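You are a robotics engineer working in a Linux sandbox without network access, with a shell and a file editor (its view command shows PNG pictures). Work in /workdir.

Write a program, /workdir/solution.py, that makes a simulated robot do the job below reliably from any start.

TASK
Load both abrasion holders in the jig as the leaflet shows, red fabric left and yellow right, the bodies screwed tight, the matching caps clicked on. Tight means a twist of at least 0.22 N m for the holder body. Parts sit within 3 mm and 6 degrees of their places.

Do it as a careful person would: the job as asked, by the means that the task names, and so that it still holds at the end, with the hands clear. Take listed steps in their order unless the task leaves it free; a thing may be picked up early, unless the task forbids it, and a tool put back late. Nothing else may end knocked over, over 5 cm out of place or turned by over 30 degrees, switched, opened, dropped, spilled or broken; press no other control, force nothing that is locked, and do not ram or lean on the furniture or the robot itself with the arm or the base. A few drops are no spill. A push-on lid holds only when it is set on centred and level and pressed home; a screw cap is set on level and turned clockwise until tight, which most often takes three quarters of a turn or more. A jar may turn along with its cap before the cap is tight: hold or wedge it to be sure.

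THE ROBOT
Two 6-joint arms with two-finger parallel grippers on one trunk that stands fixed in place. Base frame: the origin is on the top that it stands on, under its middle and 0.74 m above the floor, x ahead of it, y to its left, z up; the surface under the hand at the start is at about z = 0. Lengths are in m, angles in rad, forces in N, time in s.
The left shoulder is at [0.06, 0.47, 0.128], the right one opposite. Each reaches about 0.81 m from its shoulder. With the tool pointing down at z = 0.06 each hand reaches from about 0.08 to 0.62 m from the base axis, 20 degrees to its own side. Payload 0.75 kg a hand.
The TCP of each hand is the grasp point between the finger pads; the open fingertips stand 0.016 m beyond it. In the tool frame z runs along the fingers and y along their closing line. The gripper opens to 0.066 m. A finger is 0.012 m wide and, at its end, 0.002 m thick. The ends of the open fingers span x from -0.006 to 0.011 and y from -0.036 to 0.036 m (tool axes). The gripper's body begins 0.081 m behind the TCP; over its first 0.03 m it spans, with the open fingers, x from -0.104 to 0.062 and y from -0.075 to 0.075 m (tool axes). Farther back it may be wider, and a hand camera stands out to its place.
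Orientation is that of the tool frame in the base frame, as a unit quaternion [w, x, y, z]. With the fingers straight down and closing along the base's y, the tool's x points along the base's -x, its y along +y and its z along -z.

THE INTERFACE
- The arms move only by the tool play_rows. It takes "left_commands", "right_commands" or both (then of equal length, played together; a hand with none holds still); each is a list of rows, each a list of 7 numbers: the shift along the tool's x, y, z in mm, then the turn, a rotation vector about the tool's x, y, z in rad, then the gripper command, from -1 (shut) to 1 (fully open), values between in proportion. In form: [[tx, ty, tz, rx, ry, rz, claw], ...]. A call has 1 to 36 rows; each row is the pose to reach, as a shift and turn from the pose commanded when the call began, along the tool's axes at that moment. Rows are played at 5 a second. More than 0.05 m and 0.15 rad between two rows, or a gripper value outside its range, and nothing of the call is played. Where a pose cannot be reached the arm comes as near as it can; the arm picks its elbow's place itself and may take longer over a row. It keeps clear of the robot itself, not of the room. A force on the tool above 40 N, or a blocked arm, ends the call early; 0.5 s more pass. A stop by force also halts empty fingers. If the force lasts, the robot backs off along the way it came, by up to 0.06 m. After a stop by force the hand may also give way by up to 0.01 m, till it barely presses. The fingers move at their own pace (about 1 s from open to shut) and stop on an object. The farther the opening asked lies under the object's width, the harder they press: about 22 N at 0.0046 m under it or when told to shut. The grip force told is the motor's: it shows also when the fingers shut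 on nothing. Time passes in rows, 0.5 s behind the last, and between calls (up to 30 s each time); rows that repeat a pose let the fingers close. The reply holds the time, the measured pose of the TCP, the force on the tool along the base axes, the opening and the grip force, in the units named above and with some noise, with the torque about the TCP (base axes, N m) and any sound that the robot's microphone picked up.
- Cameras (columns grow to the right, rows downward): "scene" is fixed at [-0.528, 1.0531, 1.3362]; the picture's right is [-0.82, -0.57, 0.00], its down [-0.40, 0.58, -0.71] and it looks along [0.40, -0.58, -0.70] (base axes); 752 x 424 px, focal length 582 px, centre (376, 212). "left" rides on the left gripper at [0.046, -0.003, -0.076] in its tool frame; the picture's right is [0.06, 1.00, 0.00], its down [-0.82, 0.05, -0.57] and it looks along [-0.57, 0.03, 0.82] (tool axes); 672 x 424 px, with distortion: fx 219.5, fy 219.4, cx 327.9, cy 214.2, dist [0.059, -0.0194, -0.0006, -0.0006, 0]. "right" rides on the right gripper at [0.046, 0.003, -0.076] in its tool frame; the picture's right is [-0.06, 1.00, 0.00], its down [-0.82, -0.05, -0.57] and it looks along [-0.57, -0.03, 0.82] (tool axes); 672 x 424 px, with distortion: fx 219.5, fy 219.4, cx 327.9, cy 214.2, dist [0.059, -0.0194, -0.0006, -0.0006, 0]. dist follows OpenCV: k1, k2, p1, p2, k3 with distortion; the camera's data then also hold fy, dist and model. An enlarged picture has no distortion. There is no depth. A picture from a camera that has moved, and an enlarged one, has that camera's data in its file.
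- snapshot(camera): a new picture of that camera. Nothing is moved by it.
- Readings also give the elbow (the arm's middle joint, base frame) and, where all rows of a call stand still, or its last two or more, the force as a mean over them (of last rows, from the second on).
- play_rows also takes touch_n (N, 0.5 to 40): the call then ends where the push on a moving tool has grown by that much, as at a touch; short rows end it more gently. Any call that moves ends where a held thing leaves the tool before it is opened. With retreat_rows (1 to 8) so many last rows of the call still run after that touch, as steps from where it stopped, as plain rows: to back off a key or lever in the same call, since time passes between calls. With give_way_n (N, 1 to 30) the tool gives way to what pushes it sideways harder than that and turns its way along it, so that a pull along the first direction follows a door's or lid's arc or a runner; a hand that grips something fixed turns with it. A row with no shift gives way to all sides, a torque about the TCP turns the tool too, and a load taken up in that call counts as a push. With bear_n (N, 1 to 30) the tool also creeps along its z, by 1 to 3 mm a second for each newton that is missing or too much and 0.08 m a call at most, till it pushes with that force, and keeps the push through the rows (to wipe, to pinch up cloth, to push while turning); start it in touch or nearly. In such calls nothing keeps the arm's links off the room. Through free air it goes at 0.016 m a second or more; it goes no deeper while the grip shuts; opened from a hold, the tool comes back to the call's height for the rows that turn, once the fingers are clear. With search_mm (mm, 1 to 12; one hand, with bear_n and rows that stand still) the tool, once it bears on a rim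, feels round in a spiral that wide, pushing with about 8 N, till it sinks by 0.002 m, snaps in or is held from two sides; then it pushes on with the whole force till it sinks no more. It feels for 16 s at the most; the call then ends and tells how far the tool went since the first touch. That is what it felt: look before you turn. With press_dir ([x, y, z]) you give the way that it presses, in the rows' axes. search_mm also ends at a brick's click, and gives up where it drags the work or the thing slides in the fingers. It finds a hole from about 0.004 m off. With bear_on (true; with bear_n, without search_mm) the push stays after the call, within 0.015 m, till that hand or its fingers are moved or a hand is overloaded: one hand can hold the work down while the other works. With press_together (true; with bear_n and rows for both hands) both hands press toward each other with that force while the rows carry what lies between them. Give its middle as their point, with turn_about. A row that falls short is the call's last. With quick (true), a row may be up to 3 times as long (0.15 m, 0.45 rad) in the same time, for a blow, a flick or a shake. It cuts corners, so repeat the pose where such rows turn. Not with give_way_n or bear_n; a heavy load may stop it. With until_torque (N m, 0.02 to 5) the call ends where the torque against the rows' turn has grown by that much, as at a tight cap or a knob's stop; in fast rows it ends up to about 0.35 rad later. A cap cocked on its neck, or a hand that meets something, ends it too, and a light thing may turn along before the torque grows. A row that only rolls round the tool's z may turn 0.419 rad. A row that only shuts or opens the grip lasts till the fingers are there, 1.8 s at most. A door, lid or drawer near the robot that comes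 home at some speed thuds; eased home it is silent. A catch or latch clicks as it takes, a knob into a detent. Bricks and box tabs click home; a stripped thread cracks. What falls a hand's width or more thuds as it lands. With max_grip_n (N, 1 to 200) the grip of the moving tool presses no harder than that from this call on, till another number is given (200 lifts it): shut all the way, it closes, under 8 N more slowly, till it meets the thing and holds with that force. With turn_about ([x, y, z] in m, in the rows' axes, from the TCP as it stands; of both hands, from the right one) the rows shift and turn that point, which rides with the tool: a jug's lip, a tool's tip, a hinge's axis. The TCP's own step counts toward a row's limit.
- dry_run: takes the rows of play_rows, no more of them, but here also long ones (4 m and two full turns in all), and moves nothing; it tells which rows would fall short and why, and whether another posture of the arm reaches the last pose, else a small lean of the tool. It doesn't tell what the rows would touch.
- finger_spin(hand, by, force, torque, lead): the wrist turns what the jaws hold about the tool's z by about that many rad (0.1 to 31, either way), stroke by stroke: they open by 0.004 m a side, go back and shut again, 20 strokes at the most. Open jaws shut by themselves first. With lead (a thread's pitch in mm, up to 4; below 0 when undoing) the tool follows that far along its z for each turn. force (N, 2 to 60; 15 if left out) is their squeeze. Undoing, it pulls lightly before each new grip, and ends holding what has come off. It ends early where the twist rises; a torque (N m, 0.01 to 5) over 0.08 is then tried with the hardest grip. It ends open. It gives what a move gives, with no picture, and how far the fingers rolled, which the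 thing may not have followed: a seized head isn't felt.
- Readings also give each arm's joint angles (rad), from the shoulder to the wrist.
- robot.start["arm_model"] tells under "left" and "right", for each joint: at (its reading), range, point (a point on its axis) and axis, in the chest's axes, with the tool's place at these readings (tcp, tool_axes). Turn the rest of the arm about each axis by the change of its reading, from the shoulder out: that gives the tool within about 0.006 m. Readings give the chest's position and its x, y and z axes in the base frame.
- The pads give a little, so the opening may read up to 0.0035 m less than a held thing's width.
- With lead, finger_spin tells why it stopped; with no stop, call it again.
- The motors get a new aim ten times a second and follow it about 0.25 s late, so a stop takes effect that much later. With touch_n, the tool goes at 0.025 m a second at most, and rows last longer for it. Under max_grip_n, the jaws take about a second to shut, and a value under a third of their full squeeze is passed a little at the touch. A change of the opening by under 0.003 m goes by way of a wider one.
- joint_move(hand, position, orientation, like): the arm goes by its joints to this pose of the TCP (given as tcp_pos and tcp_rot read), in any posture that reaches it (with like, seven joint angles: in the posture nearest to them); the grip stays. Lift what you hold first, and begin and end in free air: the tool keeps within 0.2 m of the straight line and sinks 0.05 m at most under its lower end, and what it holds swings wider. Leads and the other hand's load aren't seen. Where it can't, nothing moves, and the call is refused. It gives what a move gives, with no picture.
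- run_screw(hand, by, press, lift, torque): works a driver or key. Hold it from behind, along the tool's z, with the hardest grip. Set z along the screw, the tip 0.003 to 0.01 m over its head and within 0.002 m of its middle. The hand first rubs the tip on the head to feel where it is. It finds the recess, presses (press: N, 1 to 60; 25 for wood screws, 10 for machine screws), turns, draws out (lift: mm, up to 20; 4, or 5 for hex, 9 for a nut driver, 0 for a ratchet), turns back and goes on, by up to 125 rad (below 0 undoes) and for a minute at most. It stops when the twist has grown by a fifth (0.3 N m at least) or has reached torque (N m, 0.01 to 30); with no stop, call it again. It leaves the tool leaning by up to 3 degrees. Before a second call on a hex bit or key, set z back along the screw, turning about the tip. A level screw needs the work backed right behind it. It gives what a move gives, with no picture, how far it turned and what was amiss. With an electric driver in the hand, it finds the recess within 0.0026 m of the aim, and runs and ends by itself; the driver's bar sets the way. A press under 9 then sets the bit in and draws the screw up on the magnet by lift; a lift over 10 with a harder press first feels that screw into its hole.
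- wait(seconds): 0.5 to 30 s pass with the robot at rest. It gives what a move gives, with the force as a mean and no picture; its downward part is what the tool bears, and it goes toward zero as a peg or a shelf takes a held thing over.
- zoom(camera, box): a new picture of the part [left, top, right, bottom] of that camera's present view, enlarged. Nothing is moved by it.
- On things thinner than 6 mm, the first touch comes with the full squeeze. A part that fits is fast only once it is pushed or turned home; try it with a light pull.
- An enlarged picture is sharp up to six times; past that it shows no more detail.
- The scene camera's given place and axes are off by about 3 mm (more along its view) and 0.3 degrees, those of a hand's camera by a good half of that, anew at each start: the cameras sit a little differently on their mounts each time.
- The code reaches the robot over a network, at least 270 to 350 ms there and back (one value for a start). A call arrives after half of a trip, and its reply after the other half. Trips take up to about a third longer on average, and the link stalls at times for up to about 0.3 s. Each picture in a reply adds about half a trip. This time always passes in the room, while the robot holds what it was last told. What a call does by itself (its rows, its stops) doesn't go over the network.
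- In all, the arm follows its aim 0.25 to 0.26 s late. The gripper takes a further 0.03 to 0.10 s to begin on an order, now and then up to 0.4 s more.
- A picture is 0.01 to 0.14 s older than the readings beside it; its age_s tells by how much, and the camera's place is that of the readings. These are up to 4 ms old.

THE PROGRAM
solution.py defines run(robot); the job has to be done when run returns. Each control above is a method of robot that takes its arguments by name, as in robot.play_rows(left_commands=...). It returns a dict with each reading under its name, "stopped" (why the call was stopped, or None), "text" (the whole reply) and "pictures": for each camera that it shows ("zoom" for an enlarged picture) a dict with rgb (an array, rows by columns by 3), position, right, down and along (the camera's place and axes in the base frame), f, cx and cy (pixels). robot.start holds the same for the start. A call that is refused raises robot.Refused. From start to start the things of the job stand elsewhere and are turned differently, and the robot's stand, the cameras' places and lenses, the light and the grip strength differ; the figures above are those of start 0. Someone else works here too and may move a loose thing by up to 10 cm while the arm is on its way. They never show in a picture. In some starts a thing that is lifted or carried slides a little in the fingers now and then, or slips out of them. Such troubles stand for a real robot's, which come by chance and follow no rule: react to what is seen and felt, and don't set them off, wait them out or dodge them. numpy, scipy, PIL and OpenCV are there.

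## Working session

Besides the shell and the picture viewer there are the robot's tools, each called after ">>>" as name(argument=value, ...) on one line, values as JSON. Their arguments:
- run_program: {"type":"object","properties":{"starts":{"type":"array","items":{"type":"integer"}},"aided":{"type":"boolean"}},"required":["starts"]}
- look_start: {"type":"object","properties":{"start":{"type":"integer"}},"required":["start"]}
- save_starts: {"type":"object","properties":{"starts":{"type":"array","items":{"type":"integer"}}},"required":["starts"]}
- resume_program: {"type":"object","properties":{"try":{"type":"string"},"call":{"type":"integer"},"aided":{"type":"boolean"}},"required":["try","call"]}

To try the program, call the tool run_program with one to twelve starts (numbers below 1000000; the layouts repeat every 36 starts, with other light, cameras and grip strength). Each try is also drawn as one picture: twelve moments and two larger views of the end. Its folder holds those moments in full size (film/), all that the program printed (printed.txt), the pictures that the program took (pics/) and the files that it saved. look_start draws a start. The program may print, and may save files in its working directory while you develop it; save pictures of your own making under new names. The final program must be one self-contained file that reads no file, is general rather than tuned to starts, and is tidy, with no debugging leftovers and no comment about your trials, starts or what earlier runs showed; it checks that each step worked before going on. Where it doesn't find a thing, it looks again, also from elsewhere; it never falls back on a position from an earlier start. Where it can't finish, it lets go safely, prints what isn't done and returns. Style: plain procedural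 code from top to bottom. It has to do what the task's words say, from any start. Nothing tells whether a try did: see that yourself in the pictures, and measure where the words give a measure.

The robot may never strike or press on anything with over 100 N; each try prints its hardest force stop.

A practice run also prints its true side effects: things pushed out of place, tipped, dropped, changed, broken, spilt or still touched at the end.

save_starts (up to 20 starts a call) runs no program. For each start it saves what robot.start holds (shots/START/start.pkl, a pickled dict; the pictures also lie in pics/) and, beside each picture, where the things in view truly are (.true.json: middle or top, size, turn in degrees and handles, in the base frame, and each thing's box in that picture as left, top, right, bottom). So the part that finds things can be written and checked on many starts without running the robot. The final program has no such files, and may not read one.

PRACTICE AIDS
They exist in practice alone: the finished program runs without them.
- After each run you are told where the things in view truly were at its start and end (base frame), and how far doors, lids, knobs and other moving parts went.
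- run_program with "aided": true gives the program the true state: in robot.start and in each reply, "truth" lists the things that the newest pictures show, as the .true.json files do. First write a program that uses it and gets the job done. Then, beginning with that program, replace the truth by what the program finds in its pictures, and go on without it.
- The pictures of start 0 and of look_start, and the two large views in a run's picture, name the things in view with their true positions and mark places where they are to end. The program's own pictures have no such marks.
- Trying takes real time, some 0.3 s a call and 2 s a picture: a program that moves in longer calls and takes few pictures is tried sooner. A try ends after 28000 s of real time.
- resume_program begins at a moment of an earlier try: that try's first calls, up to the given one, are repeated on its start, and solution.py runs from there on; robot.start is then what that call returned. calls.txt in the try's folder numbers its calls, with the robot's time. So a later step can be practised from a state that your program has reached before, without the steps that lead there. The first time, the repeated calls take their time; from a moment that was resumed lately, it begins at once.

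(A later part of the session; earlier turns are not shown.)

View /tmp/m.png

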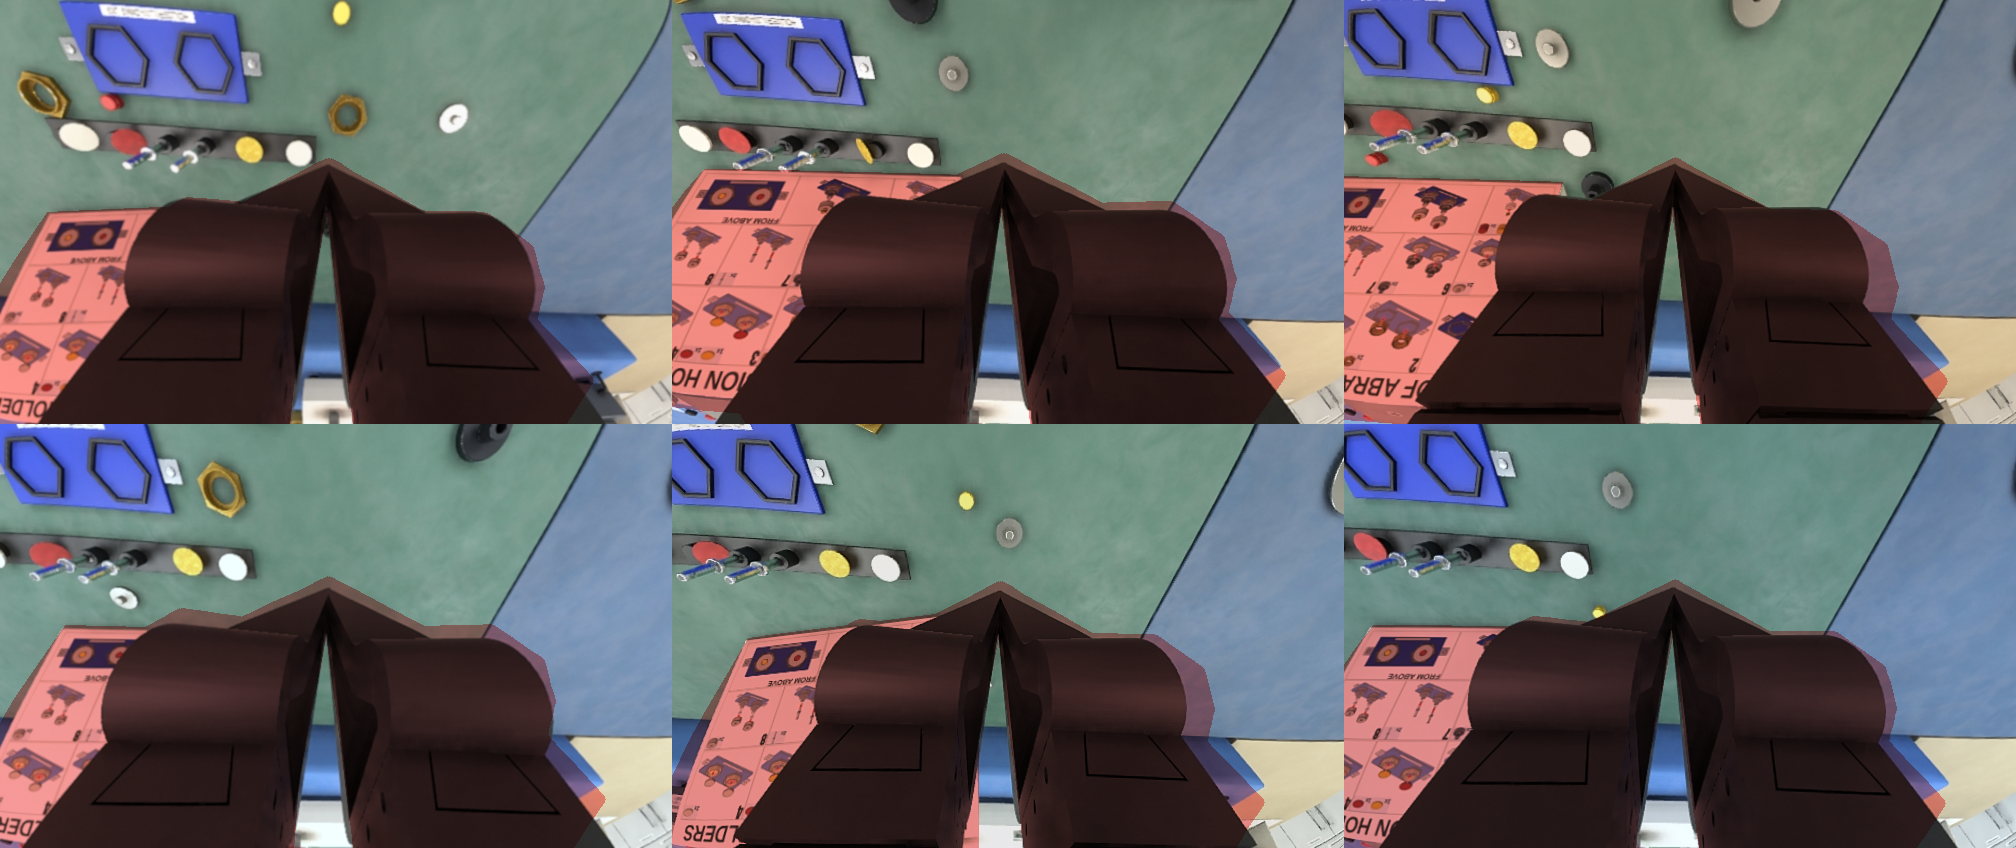

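```bash
cd /workdir; ls dev; wc -l dev/*.py; cat dev/p1.py
```

```text
G.npy
base0.py
cal1.py
cal2.py
cal3.py
cal4.py
dbg.py
e1.py
e2.py
e3.py
e4.py
e5.py
e5run.py
e6.py
e6run.py
e7.py
e7run.py
e8run.py
fing.py
fing2.py
kin0.py
ld.py
off.py
p1.py
p2a.py
p2b.py
p2c.py
p3a.py
prof.py
secfit.py
show.py
t1.py
t2.py
t3.py
t4.py
t5.py
t6.py
t7.py
views.pkl
views2.pkl
vis0.py
   36 dev/base0.py
   46 dev/cal1.py
   12 dev/cal2.py
   20 dev/cal3.py
   35 dev/cal4.py
   18 dev/dbg.py
   22 dev/e1.py
   31 dev/e2.py
   23 dev/e3.py
   38 dev/e4.py
   23 dev/e5.py
   17 dev/e5run.py
    7 dev/e6.py
   27 dev/e6run.py
    7 dev/e7.py
   29 dev/e7run.py
   27 dev/e8run.py
   42 dev/fing.py
   39 dev/fing2.py
   29 dev/kin0.py
   10 dev/ld.py
   26 dev/off.py
  249 dev/p1.py
  270 dev/p2a.py
  171 dev/p2b.py
  135 dev/p2c.py
  232 dev/p3a.py
   28 dev/prof.py
   35 dev/secfit.py
   14 dev/show.py
   16 dev/t1.py
    6 dev/t2.py
   13 dev/t3.py
   15 dev/t4.py
   23 dev/t5.py
   11 dev/t6.py
   25 dev/t7.py
   59 dev/vis0.py
 1866 total
"""Load two abrasion holders in the jig, in the order of the leaflet.

Each arm first calibrates its joint offsets by looking at the jig. All parts are then found,
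gripped, measured in the fingers, set in and checked with the hand cameras.
Lengths are in metres; poses are true poses of the TCP unless they are called "read".
"""
from types import SimpleNamespace

import cv2
import numpy as np
from scipy.spatial.transform import Rotation
import pickle, time  #dbg
np.set_printoptions(suppress=True, linewidth=250)  #dbg
LOG = []  #dbg
TEXT = []  #dbg
def note(*a): TEXT.append(' '.join(str(np.round(x, 2)) if isinstance(x, (np.ndarray, float, np.floating)) else str(x) for x in a))  #dbg
def dump(robot, full=True): full and pickle.dump(dict(log=LOG, start={k: v for k, v in robot.start.items() if k != "pictures"}), open("log.pkl", "wb")); open('notes.txt', 'w').write('\n'.join(TEXT) + '\n')  #dbg

UP = np.array([0.0, 0.0, 1.0])
JOINTS = [0, 1, 3, 4, 5, 6]     # the joints of the arm model that move
TIP = 0.0154                    # fingertips beyond the TCP
OPEN = 0.066                    # widest opening
REACH = 0.594                   # farthest that the wrist is sent from the shoulder
# Calibration: joint offsets, shoulder and elbow flex, shift of the base, turn of the camera mount,
# shift of the camera mount. These are the spreads expected of them.
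CALIBRATION_SPREAD = np.array([0.06, 0.02, 0.02, 0.08, 0.05, 0.05, 0.02, 0.01, 0.03, 0.03, 0.002,
                               0.003, 0.003, 0.003, 0.0005, 0.0005, 0.0005])
# Joint offsets from which a pose is approached, so that friction always holds the joints back alike.
RUN_UP = np.array([0.008, -0.02, -0.035, 0.02, 0.045, 0.02])


class Trouble(Exception):
    """A step did not work."""


# ---------------------------------------------------------------- kinematics

def turn(vector):
    return cv2.Rodrigues(np.asarray(vector, float))[0]


def turn_vector(matrix):
    return Rotation.from_matrix(matrix).as_rotvec()


def unit(v):
    return v / (np.linalg.norm(v, axis=-1, keepdims=True) + 1e-12)


def wrap(angle, period=2 * np.pi):
    return (angle + period / 2) % period - period / 2


def downward(yaw):
    """Tool axes with the fingers straight down and the camera looking toward the heading yaw."""
    return turn(UP * yaw) @ np.diag([-1.0, 1.0, -1.0])


def heading(R):
    return np.arctan2(-R[0, 1], R[1, 1])


def forward(hand, q):
    """Pose of the TCP, Jacobian and joint places for joint angles q."""
    R, t = np.eye(3), np.zeros(3)
    axes, points = np.zeros((6, 3)), np.zeros((6, 3))
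    for i in range(6):
        axes[i], points[i] = R @ hand.axes[i], R @ hand.points[i] + t
        R = R @ turn(hand.axes[i] * (q[i] - hand.zero[i]))
        t = points[i] - R @ hand.points[i]
    p = R @ hand.tcp + t
    return p, R @ hand.tool, np.vstack([np.cross(axes, p - points).T, axes.T]), points


def inverse(hand, p, R, q):
    for _ in range(40):
        at, axes, jacobian, _ = forward(hand, q)
        error = np.r_[p - at, turn_vector(R @ axes.T)]
        if np.abs(error).max() < 1e-5:
            return q
        step = np.linalg.solve(jacobian.T @ jacobian + 1e-6 * np.eye(6), jacobian.T @ error)
        q = q + step * min(1.0, 0.3 / np.abs(step).max())
    raise Trouble("a pose is out of reach")


def levers(hand, q):
    """How far the wrist stands out from the shoulder and from the elbow."""
    points = forward(hand, q)[3]
    return np.linalg.norm((points[4] - points[1])[:2]), np.linalg.norm((points[4] - points[2])[:2])


def joint_errors(hand, q):
    shoulder, elbow = levers(hand, q)
    errors = hand.calibration[:6].copy()
    errors[1:3] += hand.calibration[6:8] * [shoulder - 0.45, elbow - 0.28]
    return errors


def true_pose(hand, q):
    p, R = forward(hand, q + joint_errors(hand, q))[:2]
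    return p + hand.calibration[8:11] + hand.trim, R


def joints_for(hand, p, R, near):
    """Read joint angles at which the tool truly has this pose."""
    q = inverse(hand, p - hand.calibration[8:11] - hand.trim, R, near)
    return q - joint_errors(hand, q)


def in_reach(hand, p, R, margin=0.0):
    wrist = p - R[:, 2] * hand.wrist_length - hand.calibration[8:11] - hand.points[1]
    return np.linalg.norm(wrist) < REACH - margin and np.linalg.norm(wrist[:2]) > 0.09


def bearing(hand, p):
    return np.arctan2(p[1] - hand.points[1][1], p[0] - hand.points[1][0])


# ---------------------------------------------------------------- moving

def new_hand(robot, name):
    model = robot.start["arm_model"][name]
    chest = np.array(robot.start["chest position"])
    hand = SimpleNamespace(
        robot=robot, name=name, side=1 if name == "left" else -1,
        zero=np.array(model["at"])[JOINTS], axes=unit(np.array(model["axis"])[JOINTS]),
        points=np.array(model["point"])[JOINTS] + chest, tcp=np.array(model["tcp"]) + chest,
        tool=Rotation.from_matrix(np.array(model["tool_axes"]).T).as_matrix(),
        calibration=np.zeros(len(CALIBRATION_SPREAD)), trim=np.zeros(3), views=[],
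        lag=np.zeros(6), lifting=False, opening=OPEN, load=None)
    hand.wrist_length = np.linalg.norm(hand.tcp - hand.points[4])
    take_reading(hand, robot.start)
    hand.command = hand.q.copy()
    hand.aim = hand.q.copy()
    seen = robot.start["pictures"][name]
    p, R = forward(hand, hand.q)[:2]
    hand.mount = R.T @ (seen["position"] - p)
    hand.mount_axes = R.T @ picture_axes(seen)
    hand.mount_shift = np.zeros(3)
    return hand


def picture_axes(picture):
    return Rotation.from_matrix(np.array([picture["right"], picture["down"], picture["along"]]).T).as_matrix()


def take_reading(hand, reply):
    w, x, y, z = reply[hand.name + "_tcp_rot"]
    hand.q = inverse(hand, np.array(reply[hand.name + "_tcp_pos"]), Rotation.from_quat([x, y, z, w]).as_matrix(),
                     np.array(reply[hand.name + "_joint angles"])[JOINTS])
    hand.width = reply[hand.name + "_grip_width"]
    hand.reply = reply


def pose(hand):
    return true_pose(hand, hand.q)


def rows_for(hand, commands):
    p0, R0 = forward(hand, hand.command)[:2]
    claw = float(np.clip(2 * hand.opening / OPEN - 1, -1, 1))
    poses = [forward(hand, q)[:2] for q in commands]
    return [[*(R0.T @ (p - p0) * 1000).tolist(), *turn_vector(R0.T @ R).tolist(), claw] for p, R in poses]


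def play(hand, commands, **options):
    """Play joint commands as rows. Returns why the call was stopped, or None."""
    for first in range(0, len(commands), 36):
        part = commands[first:first + 36]
        reply = hand.robot.play_rows(**{hand.name + "_commands": rows_for(hand, part)}, **options)
        take_reading(hand, reply)
        hand.command = part[-1]
        LOG.append(dict(kind='move', h=hand.name, cmd=part[-1], q=hand.q, pose=pose(hand), r=reply, n=len(part)))  #dbg
        extra = [l for l in reply['text'].split('\n') if not l.startswith(('t:', 'left', 'right', 'chest', 'truth'))]  #dbg
        if extra: note('   reply', len(LOG), reply['t'], extra)  #dbg
        if reply["stopped"]:
            hand.command, hand.aim, hand.lifting = hand.q.copy(), hand.q.copy(), False
            return reply["stopped"]
    return None


def commands_for(hand, aims):
    """Commands that take the joints through aims despite their friction, in rows of allowed length."""
    commands, last = [], hand.command
    for aim in aims:
        if abs(aim[1] - hand.aim[1]) > 0.002:
            hand.lifting = aim[1] < hand.aim[1]
        hand.aim = aim
        command = aim - hand.lag
        if hand.lifting:
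            command[1] -= 0.008 + 0.065 * levers(hand, aim)[0]
        (p0, R0), (p1, R1) = forward(hand, last)[:2], forward(hand, command)[:2]
        steps = int(max(np.linalg.norm(p1 - p0) / 0.047, np.linalg.norm(turn_vector(R0.T @ R1)) / 0.146)) + 1
        commands += [last + (command - last) * (i + 1) / steps for i in range(steps)]
        last = command
    return commands


def line(p0, R0, p1, R1, step):
    """Poses along a straight move, without its beginning. The heading never wraps round."""
    roll = heading(R1) - heading(R0)
    rest = turn_vector(R1 @ R0.T @ turn(-UP * roll))
    count = int(max(np.linalg.norm(p1 - p0) / step, (abs(roll) + np.linalg.norm(rest)) / 0.135)) + 1
    return [(p0 + (p1 - p0) * s, turn(rest * s) @ turn(UP * roll * s) @ R0) for s in np.arange(1, count + 1) / count]


def aims_for(hand, poses):
    aims = [hand.aim]
    for p, R in poses:
        aims.append(joints_for(hand, p, R, aims[-1]))
    return aims[1:]


def aimed_pose(hand):
    return true_pose(hand, hand.aim)


def move(hand, p, R, step=0.03, rest=1, **options):
    """Move the tool in a straight line."""
    aims = aims_for(hand, line(*aimed_pose(hand), p, R, step))
    return play(hand, commands_for(hand, aims + aims[-1:] * rest), **options)


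def run_in(hand, goal):
    """Aims that reach the joint angles goal from a little above and aside."""
    return [goal + RUN_UP * share for share in (1, 1, 0.65, 0.35, 0.12, 0, 0)]


def settle(hand, p, R, across, height=0.001, tries=6):
    """Approach a pose again and again, learning the joints' lag, until the tool rests there."""
    for attempt in range(tries):
        goal = joints_for(hand, p, R, hand.aim)
        aims = run_in(hand, goal)
        if play(hand, commands_for(hand, aims)):
            raise Trouble("the arm was stopped")
        error = pose(hand)[0] - p
        note('   settle', attempt, error * 1000, (hand.q - goal) * 1000, hand.lag * 1000)  #dbg
        slack = 1 + 0.15 * attempt
        if np.linalg.norm(error[:2]) < across * slack and abs(error[2]) < height * slack \
                and np.linalg.norm(turn_vector(pose(hand)[1] @ R.T)) < 0.012 * slack:
            return True
        miss = hand.q - goal
        hand.lag = hand.lag + miss * (1.0 if np.linalg.norm(error) > 0.002 else 0.5)
    return False


def set_opening(hand, opening, **options):
    hand.opening = opening
    return play(hand, [hand.command] * 2, **options)
```

```bash
cd /workdir/dev; cat p2a.py dbg.py
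```

```text
# ---------------------------------------------------------------- pictures

def camera_pose(hand, q):
    p, R = true_pose(hand, q)
    return (p + R @ (hand.mount + hand.mount_shift + hand.calibration[14:17]),
            R @ turn(hand.calibration[11:14]) @ hand.mount_axes)


def look(hand, box=None):
    """A new picture of the hand's camera, or an enlarged part of it, with the camera's true pose."""
    if box is None:
        picture = hand.robot.snapshot(camera=hand.name)["pictures"][hand.name]
    else:
        picture = hand.robot.zoom(camera=hand.name, box=box)["pictures"]["zoom"]
    R = picture_axes(picture) @ hand.mount_axes.T
    hand.q = inverse(hand, picture["position"] - R @ hand.mount, R, hand.q)
    view = SimpleNamespace(rgb=picture["rgb"].astype(np.float32), q=hand.q, width=hand.width,
                           focus=np.array([picture["f"], picture.get("fy", picture["f"])]),
                           centre=np.array([picture["cx"], picture["cy"]]), dist=picture.get("dist", np.zeros(5)))
    view.p, view.R = camera_pose(hand, view.q)
    view.tool = pose(hand)
    LOG.append(dict(kind='pic', h=hand.name, view=dict(vars(view), rgb=picture['rgb']), cal=hand.calibration.copy(), hand={k: v for k, v in vars(hand).items() if k not in ('robot', 'views', 'reply')}, t=hand.reply['t']))  #dbg
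    view.index = len(LOG) - 1  #dbg
    return view


def project(view, points):
    local = (points - view.p) @ view.R
    depth = np.maximum(local[..., 2], 1e-3)
    x, y = local[..., 0] / depth, local[..., 1] / depth
    k1, k2, p1, p2 = view.dist[:4]
    r2 = np.minimum(x * x + y * y, 3.6)
    radial = 1 + k1 * r2 + k2 * r2 * r2
    return view.centre + view.focus * np.stack([x * radial + 2 * p1 * x * y + p2 * (r2 + 2 * x * x),
                                                y * radial + p1 * (r2 + 2 * y * y) + 2 * p2 * x * y], -1)


def sample(image, pixels, outside=0.0):
    """Image values at a two-dimensional array of pixel places."""
    return cv2.remap(image, (pixels - 0.5).astype(np.float32), None, cv2.INTER_LINEAR,
                     borderMode=cv2.BORDER_CONSTANT, borderValue=(outside,) * 3)


def blueness(view):
    return view.rgb[..., 2] - 0.5 * (view.rgb[..., 0] + view.rgb[..., 1])


# ---------------------------------------------------------------- the jig as a calibration target

POCKET = 0.05                   # each pocket from the middle of the jig
PLATE_TOP = 0.008


def hexagon(apothem, yaw=0.0):
    angles = yaw + np.pi / 6 + np.arange(6) * np.pi / 3
    return np.c_[np.cos(angles), np.sin(angles)] * apothem / np.cos(np.pi / 6)


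def rectangle(x0, x1, half_width):
    return np.array([[x0, -half_width], [x1, -half_width], [x1, half_width], [x0, half_width]])


def prism_outline(corners, low, high, eye, hollow=False, spacing=0.004):
    """Points, tangents and outward normals of a prism's outline as seen from eye."""
    points, tangents, normals = [], [], []
    for a, b in zip(corners, np.roll(corners, -1, 0)):
        along = unit(b - a)
        normal = np.array([along[1], -along[0]]) * (-1 if hollow else 1)
        z = low if (eye[:2] - a) @ normal > 0 else high
        count = max(3, int(np.linalg.norm(b - a) / spacing))
        for s in (np.arange(count) + 0.8) / (count + 0.6):
            points.append([*(a + (b - a) * s), z])
            tangents.append([*along, 0])
            normals.append([*normal, 0])
    return np.array(points), np.array(tangents), np.array(normals)


def jig_edges(jig, eye):
    """Edges of the jig's blue: points, tangents and normals that lead out of the blue."""
    eye = eye - jig
    outlines = [prism_outline(rectangle(-0.05, 0.0397, 0.0947), 0.002, 0.0066, eye)]
    dark = [prism_outline(rectangle(-0.048, -0.0388, 0.05), PLATE_TOP, PLATE_TOP, eye)]
    for y in (POCKET, -POCKET):
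        dark.append(prism_outline(hexagon(0.03035) + [0, y], PLATE_TOP, 0.0123, eye))
        dark.append(prism_outline(hexagon(0.0258) + [0, y], PLATE_TOP, 0.01115, eye, hollow=True))
    outlines += [(points, tangents, -normals) for points, tangents, normals in dark]
    points, tangents, normals = (np.concatenate(column) for column in zip(*outlines))
    return points + jig, tangents, normals


def edge_profiles(view, image, points, tangents, normals, width):
    """Steps of the image across edges, within width pixels: pixels, normals, offsets and steps."""
    pixels = project(view, points)
    along = unit(project(view, points + tangents * 1e-4) - pixels)
    across = np.c_[along[:, 1], -along[:, 0]]
    across *= np.where(((project(view, points + normals * 1e-4) - pixels) * across).sum(1) < 0, -1, 1)[:, None]
    offsets = np.arange(-width - 1.5, width + 1.6, 0.5)
    places = pixels[:, None] + across[:, None] * offsets[None, :, None]
    values = sum(sample(image, places + along[:, None] * k) for k in (-1, 0, 1)) / 3
    return pixels, across, offsets[2:-2], values[:, :-4] - values[:, 4:]


def peaks(offsets, strength, preference=1.0):
    """Offset and height of the best peak in each row of strength."""
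    inner = strength[:, 1:-1]
    is_peak = (inner >= strength[:, :-2]) & (inner >= strength[:, 2:])
    best = (np.where(is_peak, strength[:, 1:-1], 0) * preference).argmax(1) + 1
    rows = np.arange(len(best))
    before, at, after = strength[rows, best - 1], strength[rows, best], strength[rows, best + 1]
    shift = np.clip(0.25 * (before - after) / np.minimum(before - 2 * at + after, -1e-6), -0.25, 0.25)
    return offsets[best] + shift, np.where(is_peak[rows, best - 1], at, 0)


def robust_fit(residuals, spread, start, scale, rounds=4):
    """Minimise outlier-proof residuals (pixels) under a prior of this spread about zero."""
    x = start.copy()
    steps = np.minimum(spread, 1e-3) * 0.01
    for _ in range(rounds):
        r = residuals(x)
        slope = np.stack([(residuals(x + np.eye(len(x))[i] * steps[i]) - r) / steps[i] for i in range(len(x))], 1)
        weights = 1 / (1 + (r / scale) ** 2) / max(scale, 0.6) ** 2
        information = slope.T @ (slope * weights[:, None])
        x = x - np.linalg.solve(information + np.diag(spread ** -2.0), slope.T @ (weights * r) + x / spread ** 2)
    return x, residuals(x), information


def shifted(view, x):
    return SimpleNamespace(**dict(vars(view), p=view.p + x[:3], R=turn(x[3:]) @ view.R))


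def in_picture(view, pixels, border=4):
    height, width = view.rgb.shape[:2]
    return (pixels > border).all(-1) & (pixels < [width - border, height - border]).all(-1)


# Outline of a finger as its camera sees it, and three of its edges with their outward normals;
# in millimetres along the tool's axes, y counted from the pad.
FINGER_OUTLINE = np.array([[10.5, 0, 15.3], [21.5, 18.2, -38.7], [28.3, 22.7, -48.2], [26.7, 26.8, -53.4],
                           [23.8, 26.5, -57.8], [19.9, 26, -60.1], [12, 36, -64], [-18, 40, -70],
                           [-18.4, 7.7, -66], [-31.5, 9, -52], [-1.5, 0, 15.3]])
FINGER_EDGES = np.array([[[10.52, -0.07, 15.28], [-1.48, -0.07, 15.28], [0, -1, 0]],
                         [[-1.48, -0.07, 15.28], [-17.94, 4.55, -30], [0, -1, 0]],
                         [[7.99, 3.07, 15.28], [12.7, 9.93, -5], [1, 0, 0]]])


def finger_points(view, points, side):
    p, R = view.tool
    return p + (points / 1000 + [0, view.width / 2, 0]) * [1, side, 1] @ R.T


def finger_mask(view, margin=4):
    """Where the fingers hide the view."""
    mask = np.zeros(view.rgb.shape[:2], np.float32)
    outline = np.concatenate([np.linspace(a, b, 6) for a, b in zip(FINGER_OUTLINE, np.roll(FINGER_OUTLINE, -1, 0))])
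    for side in (1, -1):
        polygon = [np.clip(project(view, finger_points(view, outline, side)), -9000, 9000).astype(np.int32)]
        cv2.fillPoly(mask, polygon, 1)
        cv2.polylines(mask, polygon, True, 1, int(2 * margin * view.focus[0] / 220) + 1)
    return mask


def calibrate_mount(hand, view):
    """Find where the camera truly sits on the hand, from the edges of its open fingers."""
    view = SimpleNamespace(**dict(vars(view), p=hand.mount, R=hand.mount_axes, tool=(np.zeros(3), np.eye(3))))
    shares = np.linspace(0.2, 0.85, 14)[:, None]
    points = np.concatenate([a + (b - a) * shares for a, b, _ in FINGER_EDGES])
    points = np.concatenate([finger_points(view, points, side) for side in (1, -1)])
    tangents, normals = (np.repeat(np.concatenate([v, v * [1, -1, 1]]), len(shares), 0)
                         for v in (unit(FINGER_EDGES[:, 1] - FINGER_EDGES[:, 0]), FINGER_EDGES[:, 2]))
    x, spread = np.zeros(6), np.array([0.003] * 3 + [1e-5] * 3)
    for width in (12, 8, 5, 3, 2):
        pixels, across, offsets, steps = edge_profiles(shifted(view, x), view.rgb.max(2), points, tangents, normals, width)
        offset, strength = peaks(offsets, -steps)
        good = strength > 15
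        found = (pixels + across * offset[:, None])[good]
        x, r, _ = robust_fit(lambda x: ((project(shifted(view, x), points[good]) - found) * across[good]).sum(1),
                             spread, x, max(0.3, width / 5))
    note('   mount', hand.name, x[:3] * 1000, good.mean(), np.median(np.abs(r)))  #dbg
    if (np.abs(r) < 0.6).sum() < 0.7 * len(points):
        return False
    hand.mount_shift = x[:3]
    return True


def fit_jig(view, jig, widths, spread, start=np.zeros(6)):
    """The camera's pose that makes the jig's edges fit, and how well that is known; None if they do not."""
    blue, hidden = blueness(view), finger_mask(view)
    x = start
    for width in widths:
        moved = shifted(view, x)
        points, tangents, normals = jig_edges(jig, moved.p)
        pixels, across, offsets, steps = edge_profiles(moved, blue, points, tangents, normals, width)
        offset, strength = peaks(offsets, steps)
        free = in_picture(view, pixels) & (sample(hidden, pixels[None])[0] < 0.1)
        good = free & (strength > 0.25 * np.percentile(blue, 99.7))
        if good.sum() < 40:
            return None
        found = (pixels + across * offset[:, None])[good]
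        x, r, information = robust_fit(lambda x: ((project(shifted(view, x), points[good]) - found) * across[good]).sum(1),
                                       spread, x, max(0.35, width / 5))
    share = (np.abs(r) < 0.7).sum() / free.sum()
    note('   jig fit', view.index, x[:3] * 1000, np.degrees(x[3:]), good.sum(), share, np.median(np.abs(r)))  #dbg
    if share < 0.55:
        return None
    moved = shifted(view, x)
    return SimpleNamespace(q=view.q, p=moved.p, R=moved.R, information=information)


def rough_jig_fit(view, jig):
    """Fit the jig in a picture whose pose may be some degrees and centimetres off."""
    blue = np.clip(blueness(view) / 60, -0.3, 1) * (1 - finger_mask(view))
    inside = jig + [[x, y, PLATE_TOP] for x in np.linspace(-0.046, 0.035, 7) for y in np.linspace(-0.09, 0.09, 13)]
    around = jig + np.array([[x, y, 0] for x in (-0.058, 0.048) for y in np.linspace(-0.1, 0.1, 20)]
                            + [[x, y, 0] for y in (-0.103, 0.103) for x in np.linspace(-0.05, 0.04, 10)])

    def score(x):
        moved = shifted(view, x)
        return (sample(blue, project(moved, inside)[None]).mean()
                - np.maximum(sample(blue, project(moved, around)[None]), 0).mean())

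    slides = np.arange(-0.06, 0.061, 0.01)
    x = max((np.array([a, b, 0, 0, 0, 0.0]) for a in slides for b in slides), key=score)
    for size in (2, 2, 1, 1, 1, 0.5, 0.5):
        for axis, step in enumerate((0.003, 0.003, 0.005, 0.02, 0.02, 0.02)):
            change = np.eye(6)[axis] * step * size
            if axis >= 3:
                change[:3] = np.cross(change[3:], view.p + x[:3] - jig)
            x = max((x + change * k for k in (0, -1, 1, -2, 2)), key=score)
    return fit_jig(view, jig, (8, 8, 5, 3, 2, 2), np.array([0.05] * 3 + [0.1] * 3), x)


def recalibrate(hand):
    """Fit the arm's calibration to all its views of the jig."""
    for _ in range(4):
        matrix = np.diag(CALIBRATION_SPREAD ** -2.0)
        vector = -matrix @ hand.calibration
        for seen in hand.views:
            tcp, tool, jacobian, _ = forward(hand, seen.q + joint_errors(hand, seen.q))
            p, R = camera_pose(hand, seen.q)
            slope = np.zeros((6, len(vector)))
            slope[:3, :6] = jacobian[:3] + np.cross(jacobian[3:].T, tool @ hand.mount).T
            slope[3:, :6] = jacobian[3:]
            slope[:, 6:8] = slope[:, 1:3] * (np.array(levers(hand, seen.q)) - [0.45, 0.28])
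            slope[:3, 8:11], slope[3:, 11:14], slope[:3, 14:17] = np.eye(3), tool, tool
            miss = np.r_[seen.p - p + hand.trim, turn_vector(seen.R @ R.T)]
            weight = np.linalg.inv(np.linalg.inv(seen.information) + np.diag([0.0002] * 3 + [0.001] * 3) ** 2)
            weight = weight / np.sqrt(1 + miss @ weight @ miss / 30)
            matrix += slope.T @ weight @ slope
            vector += slope.T @ weight @ miss
        hand.calibration = hand.calibration + np.linalg.solve(matrix, vector)
    note('   cal', hand.name, hand.calibration * 1000)  #dbg


def ground_map(view, image, z, area, cell):
    """The picture drawn on the level z; rows run along x and columns along y."""
    x, y = np.meshgrid(np.arange(area[0], area[1], cell), np.arange(area[2], area[3], cell), indexing="ij")
    return sample(image, project(view, np.stack([x, y, np.full_like(x, z)], -1)))


def spot_jig(view):
    """Middle of a blue patch of the jig's size, or None."""
    area, cell = (0.05, 0.55, -0.35, 0.35), 0.003
    blue = ground_map(view, (blueness(view) > 35).astype(np.float32), PLATE_TOP, area, cell)
    score = 2 * cv2.boxFilter(blue, -1, (61, 29), normalize=False) - cv2.boxFilter(blue, -1, (81, 49), normalize=False)
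    row, column = np.unravel_index(score.argmax(), score.shape)
    if score[row, column] < 0.45 * 61 * 29:
        return None
    return np.array([area[0] + row * cell + 0.005, area[2] + column * cell, 0.0])
import copy, os  #dbg
class Counting:  #dbg
    def __init__(s, r, n=0): s.r, s.n, s.start, s.Refused, s.t = r, n, r.start, r.Refused, 0  #dbg
    def __getattr__(s, k):  #dbg
        def f(**a):  #dbg
            s.n += 1; r = getattr(s.r, k)(**a); s.t = r.get('t', s.t); s.last = r  #dbg
            if 'truth' in r and r['truth']: s.truth = r['truth']  #dbg
            return r  #dbg
        return f  #dbg
def checkpoint(job, label):  #dbg
    robot = job.hands[0].robot; note('== checkpoint', robot.n, label, 't', robot.t)  #dbg
    for h in job.hands: h.robot = None  #dbg
    pickle.dump(job, open(f'ck{robot.n}.pkl', 'wb')); dump(robot, False)  #dbg
    for h in job.hands: h.robot = robot  #dbg
def restore(robot, path):  #dbg
    job = pickle.load(open(path, 'rb')); robot.n = int(path.split('ck')[-1][:-4])  #dbg
    for h in job.hands: h.robot = robot  #dbg
    return job  #dbg
```

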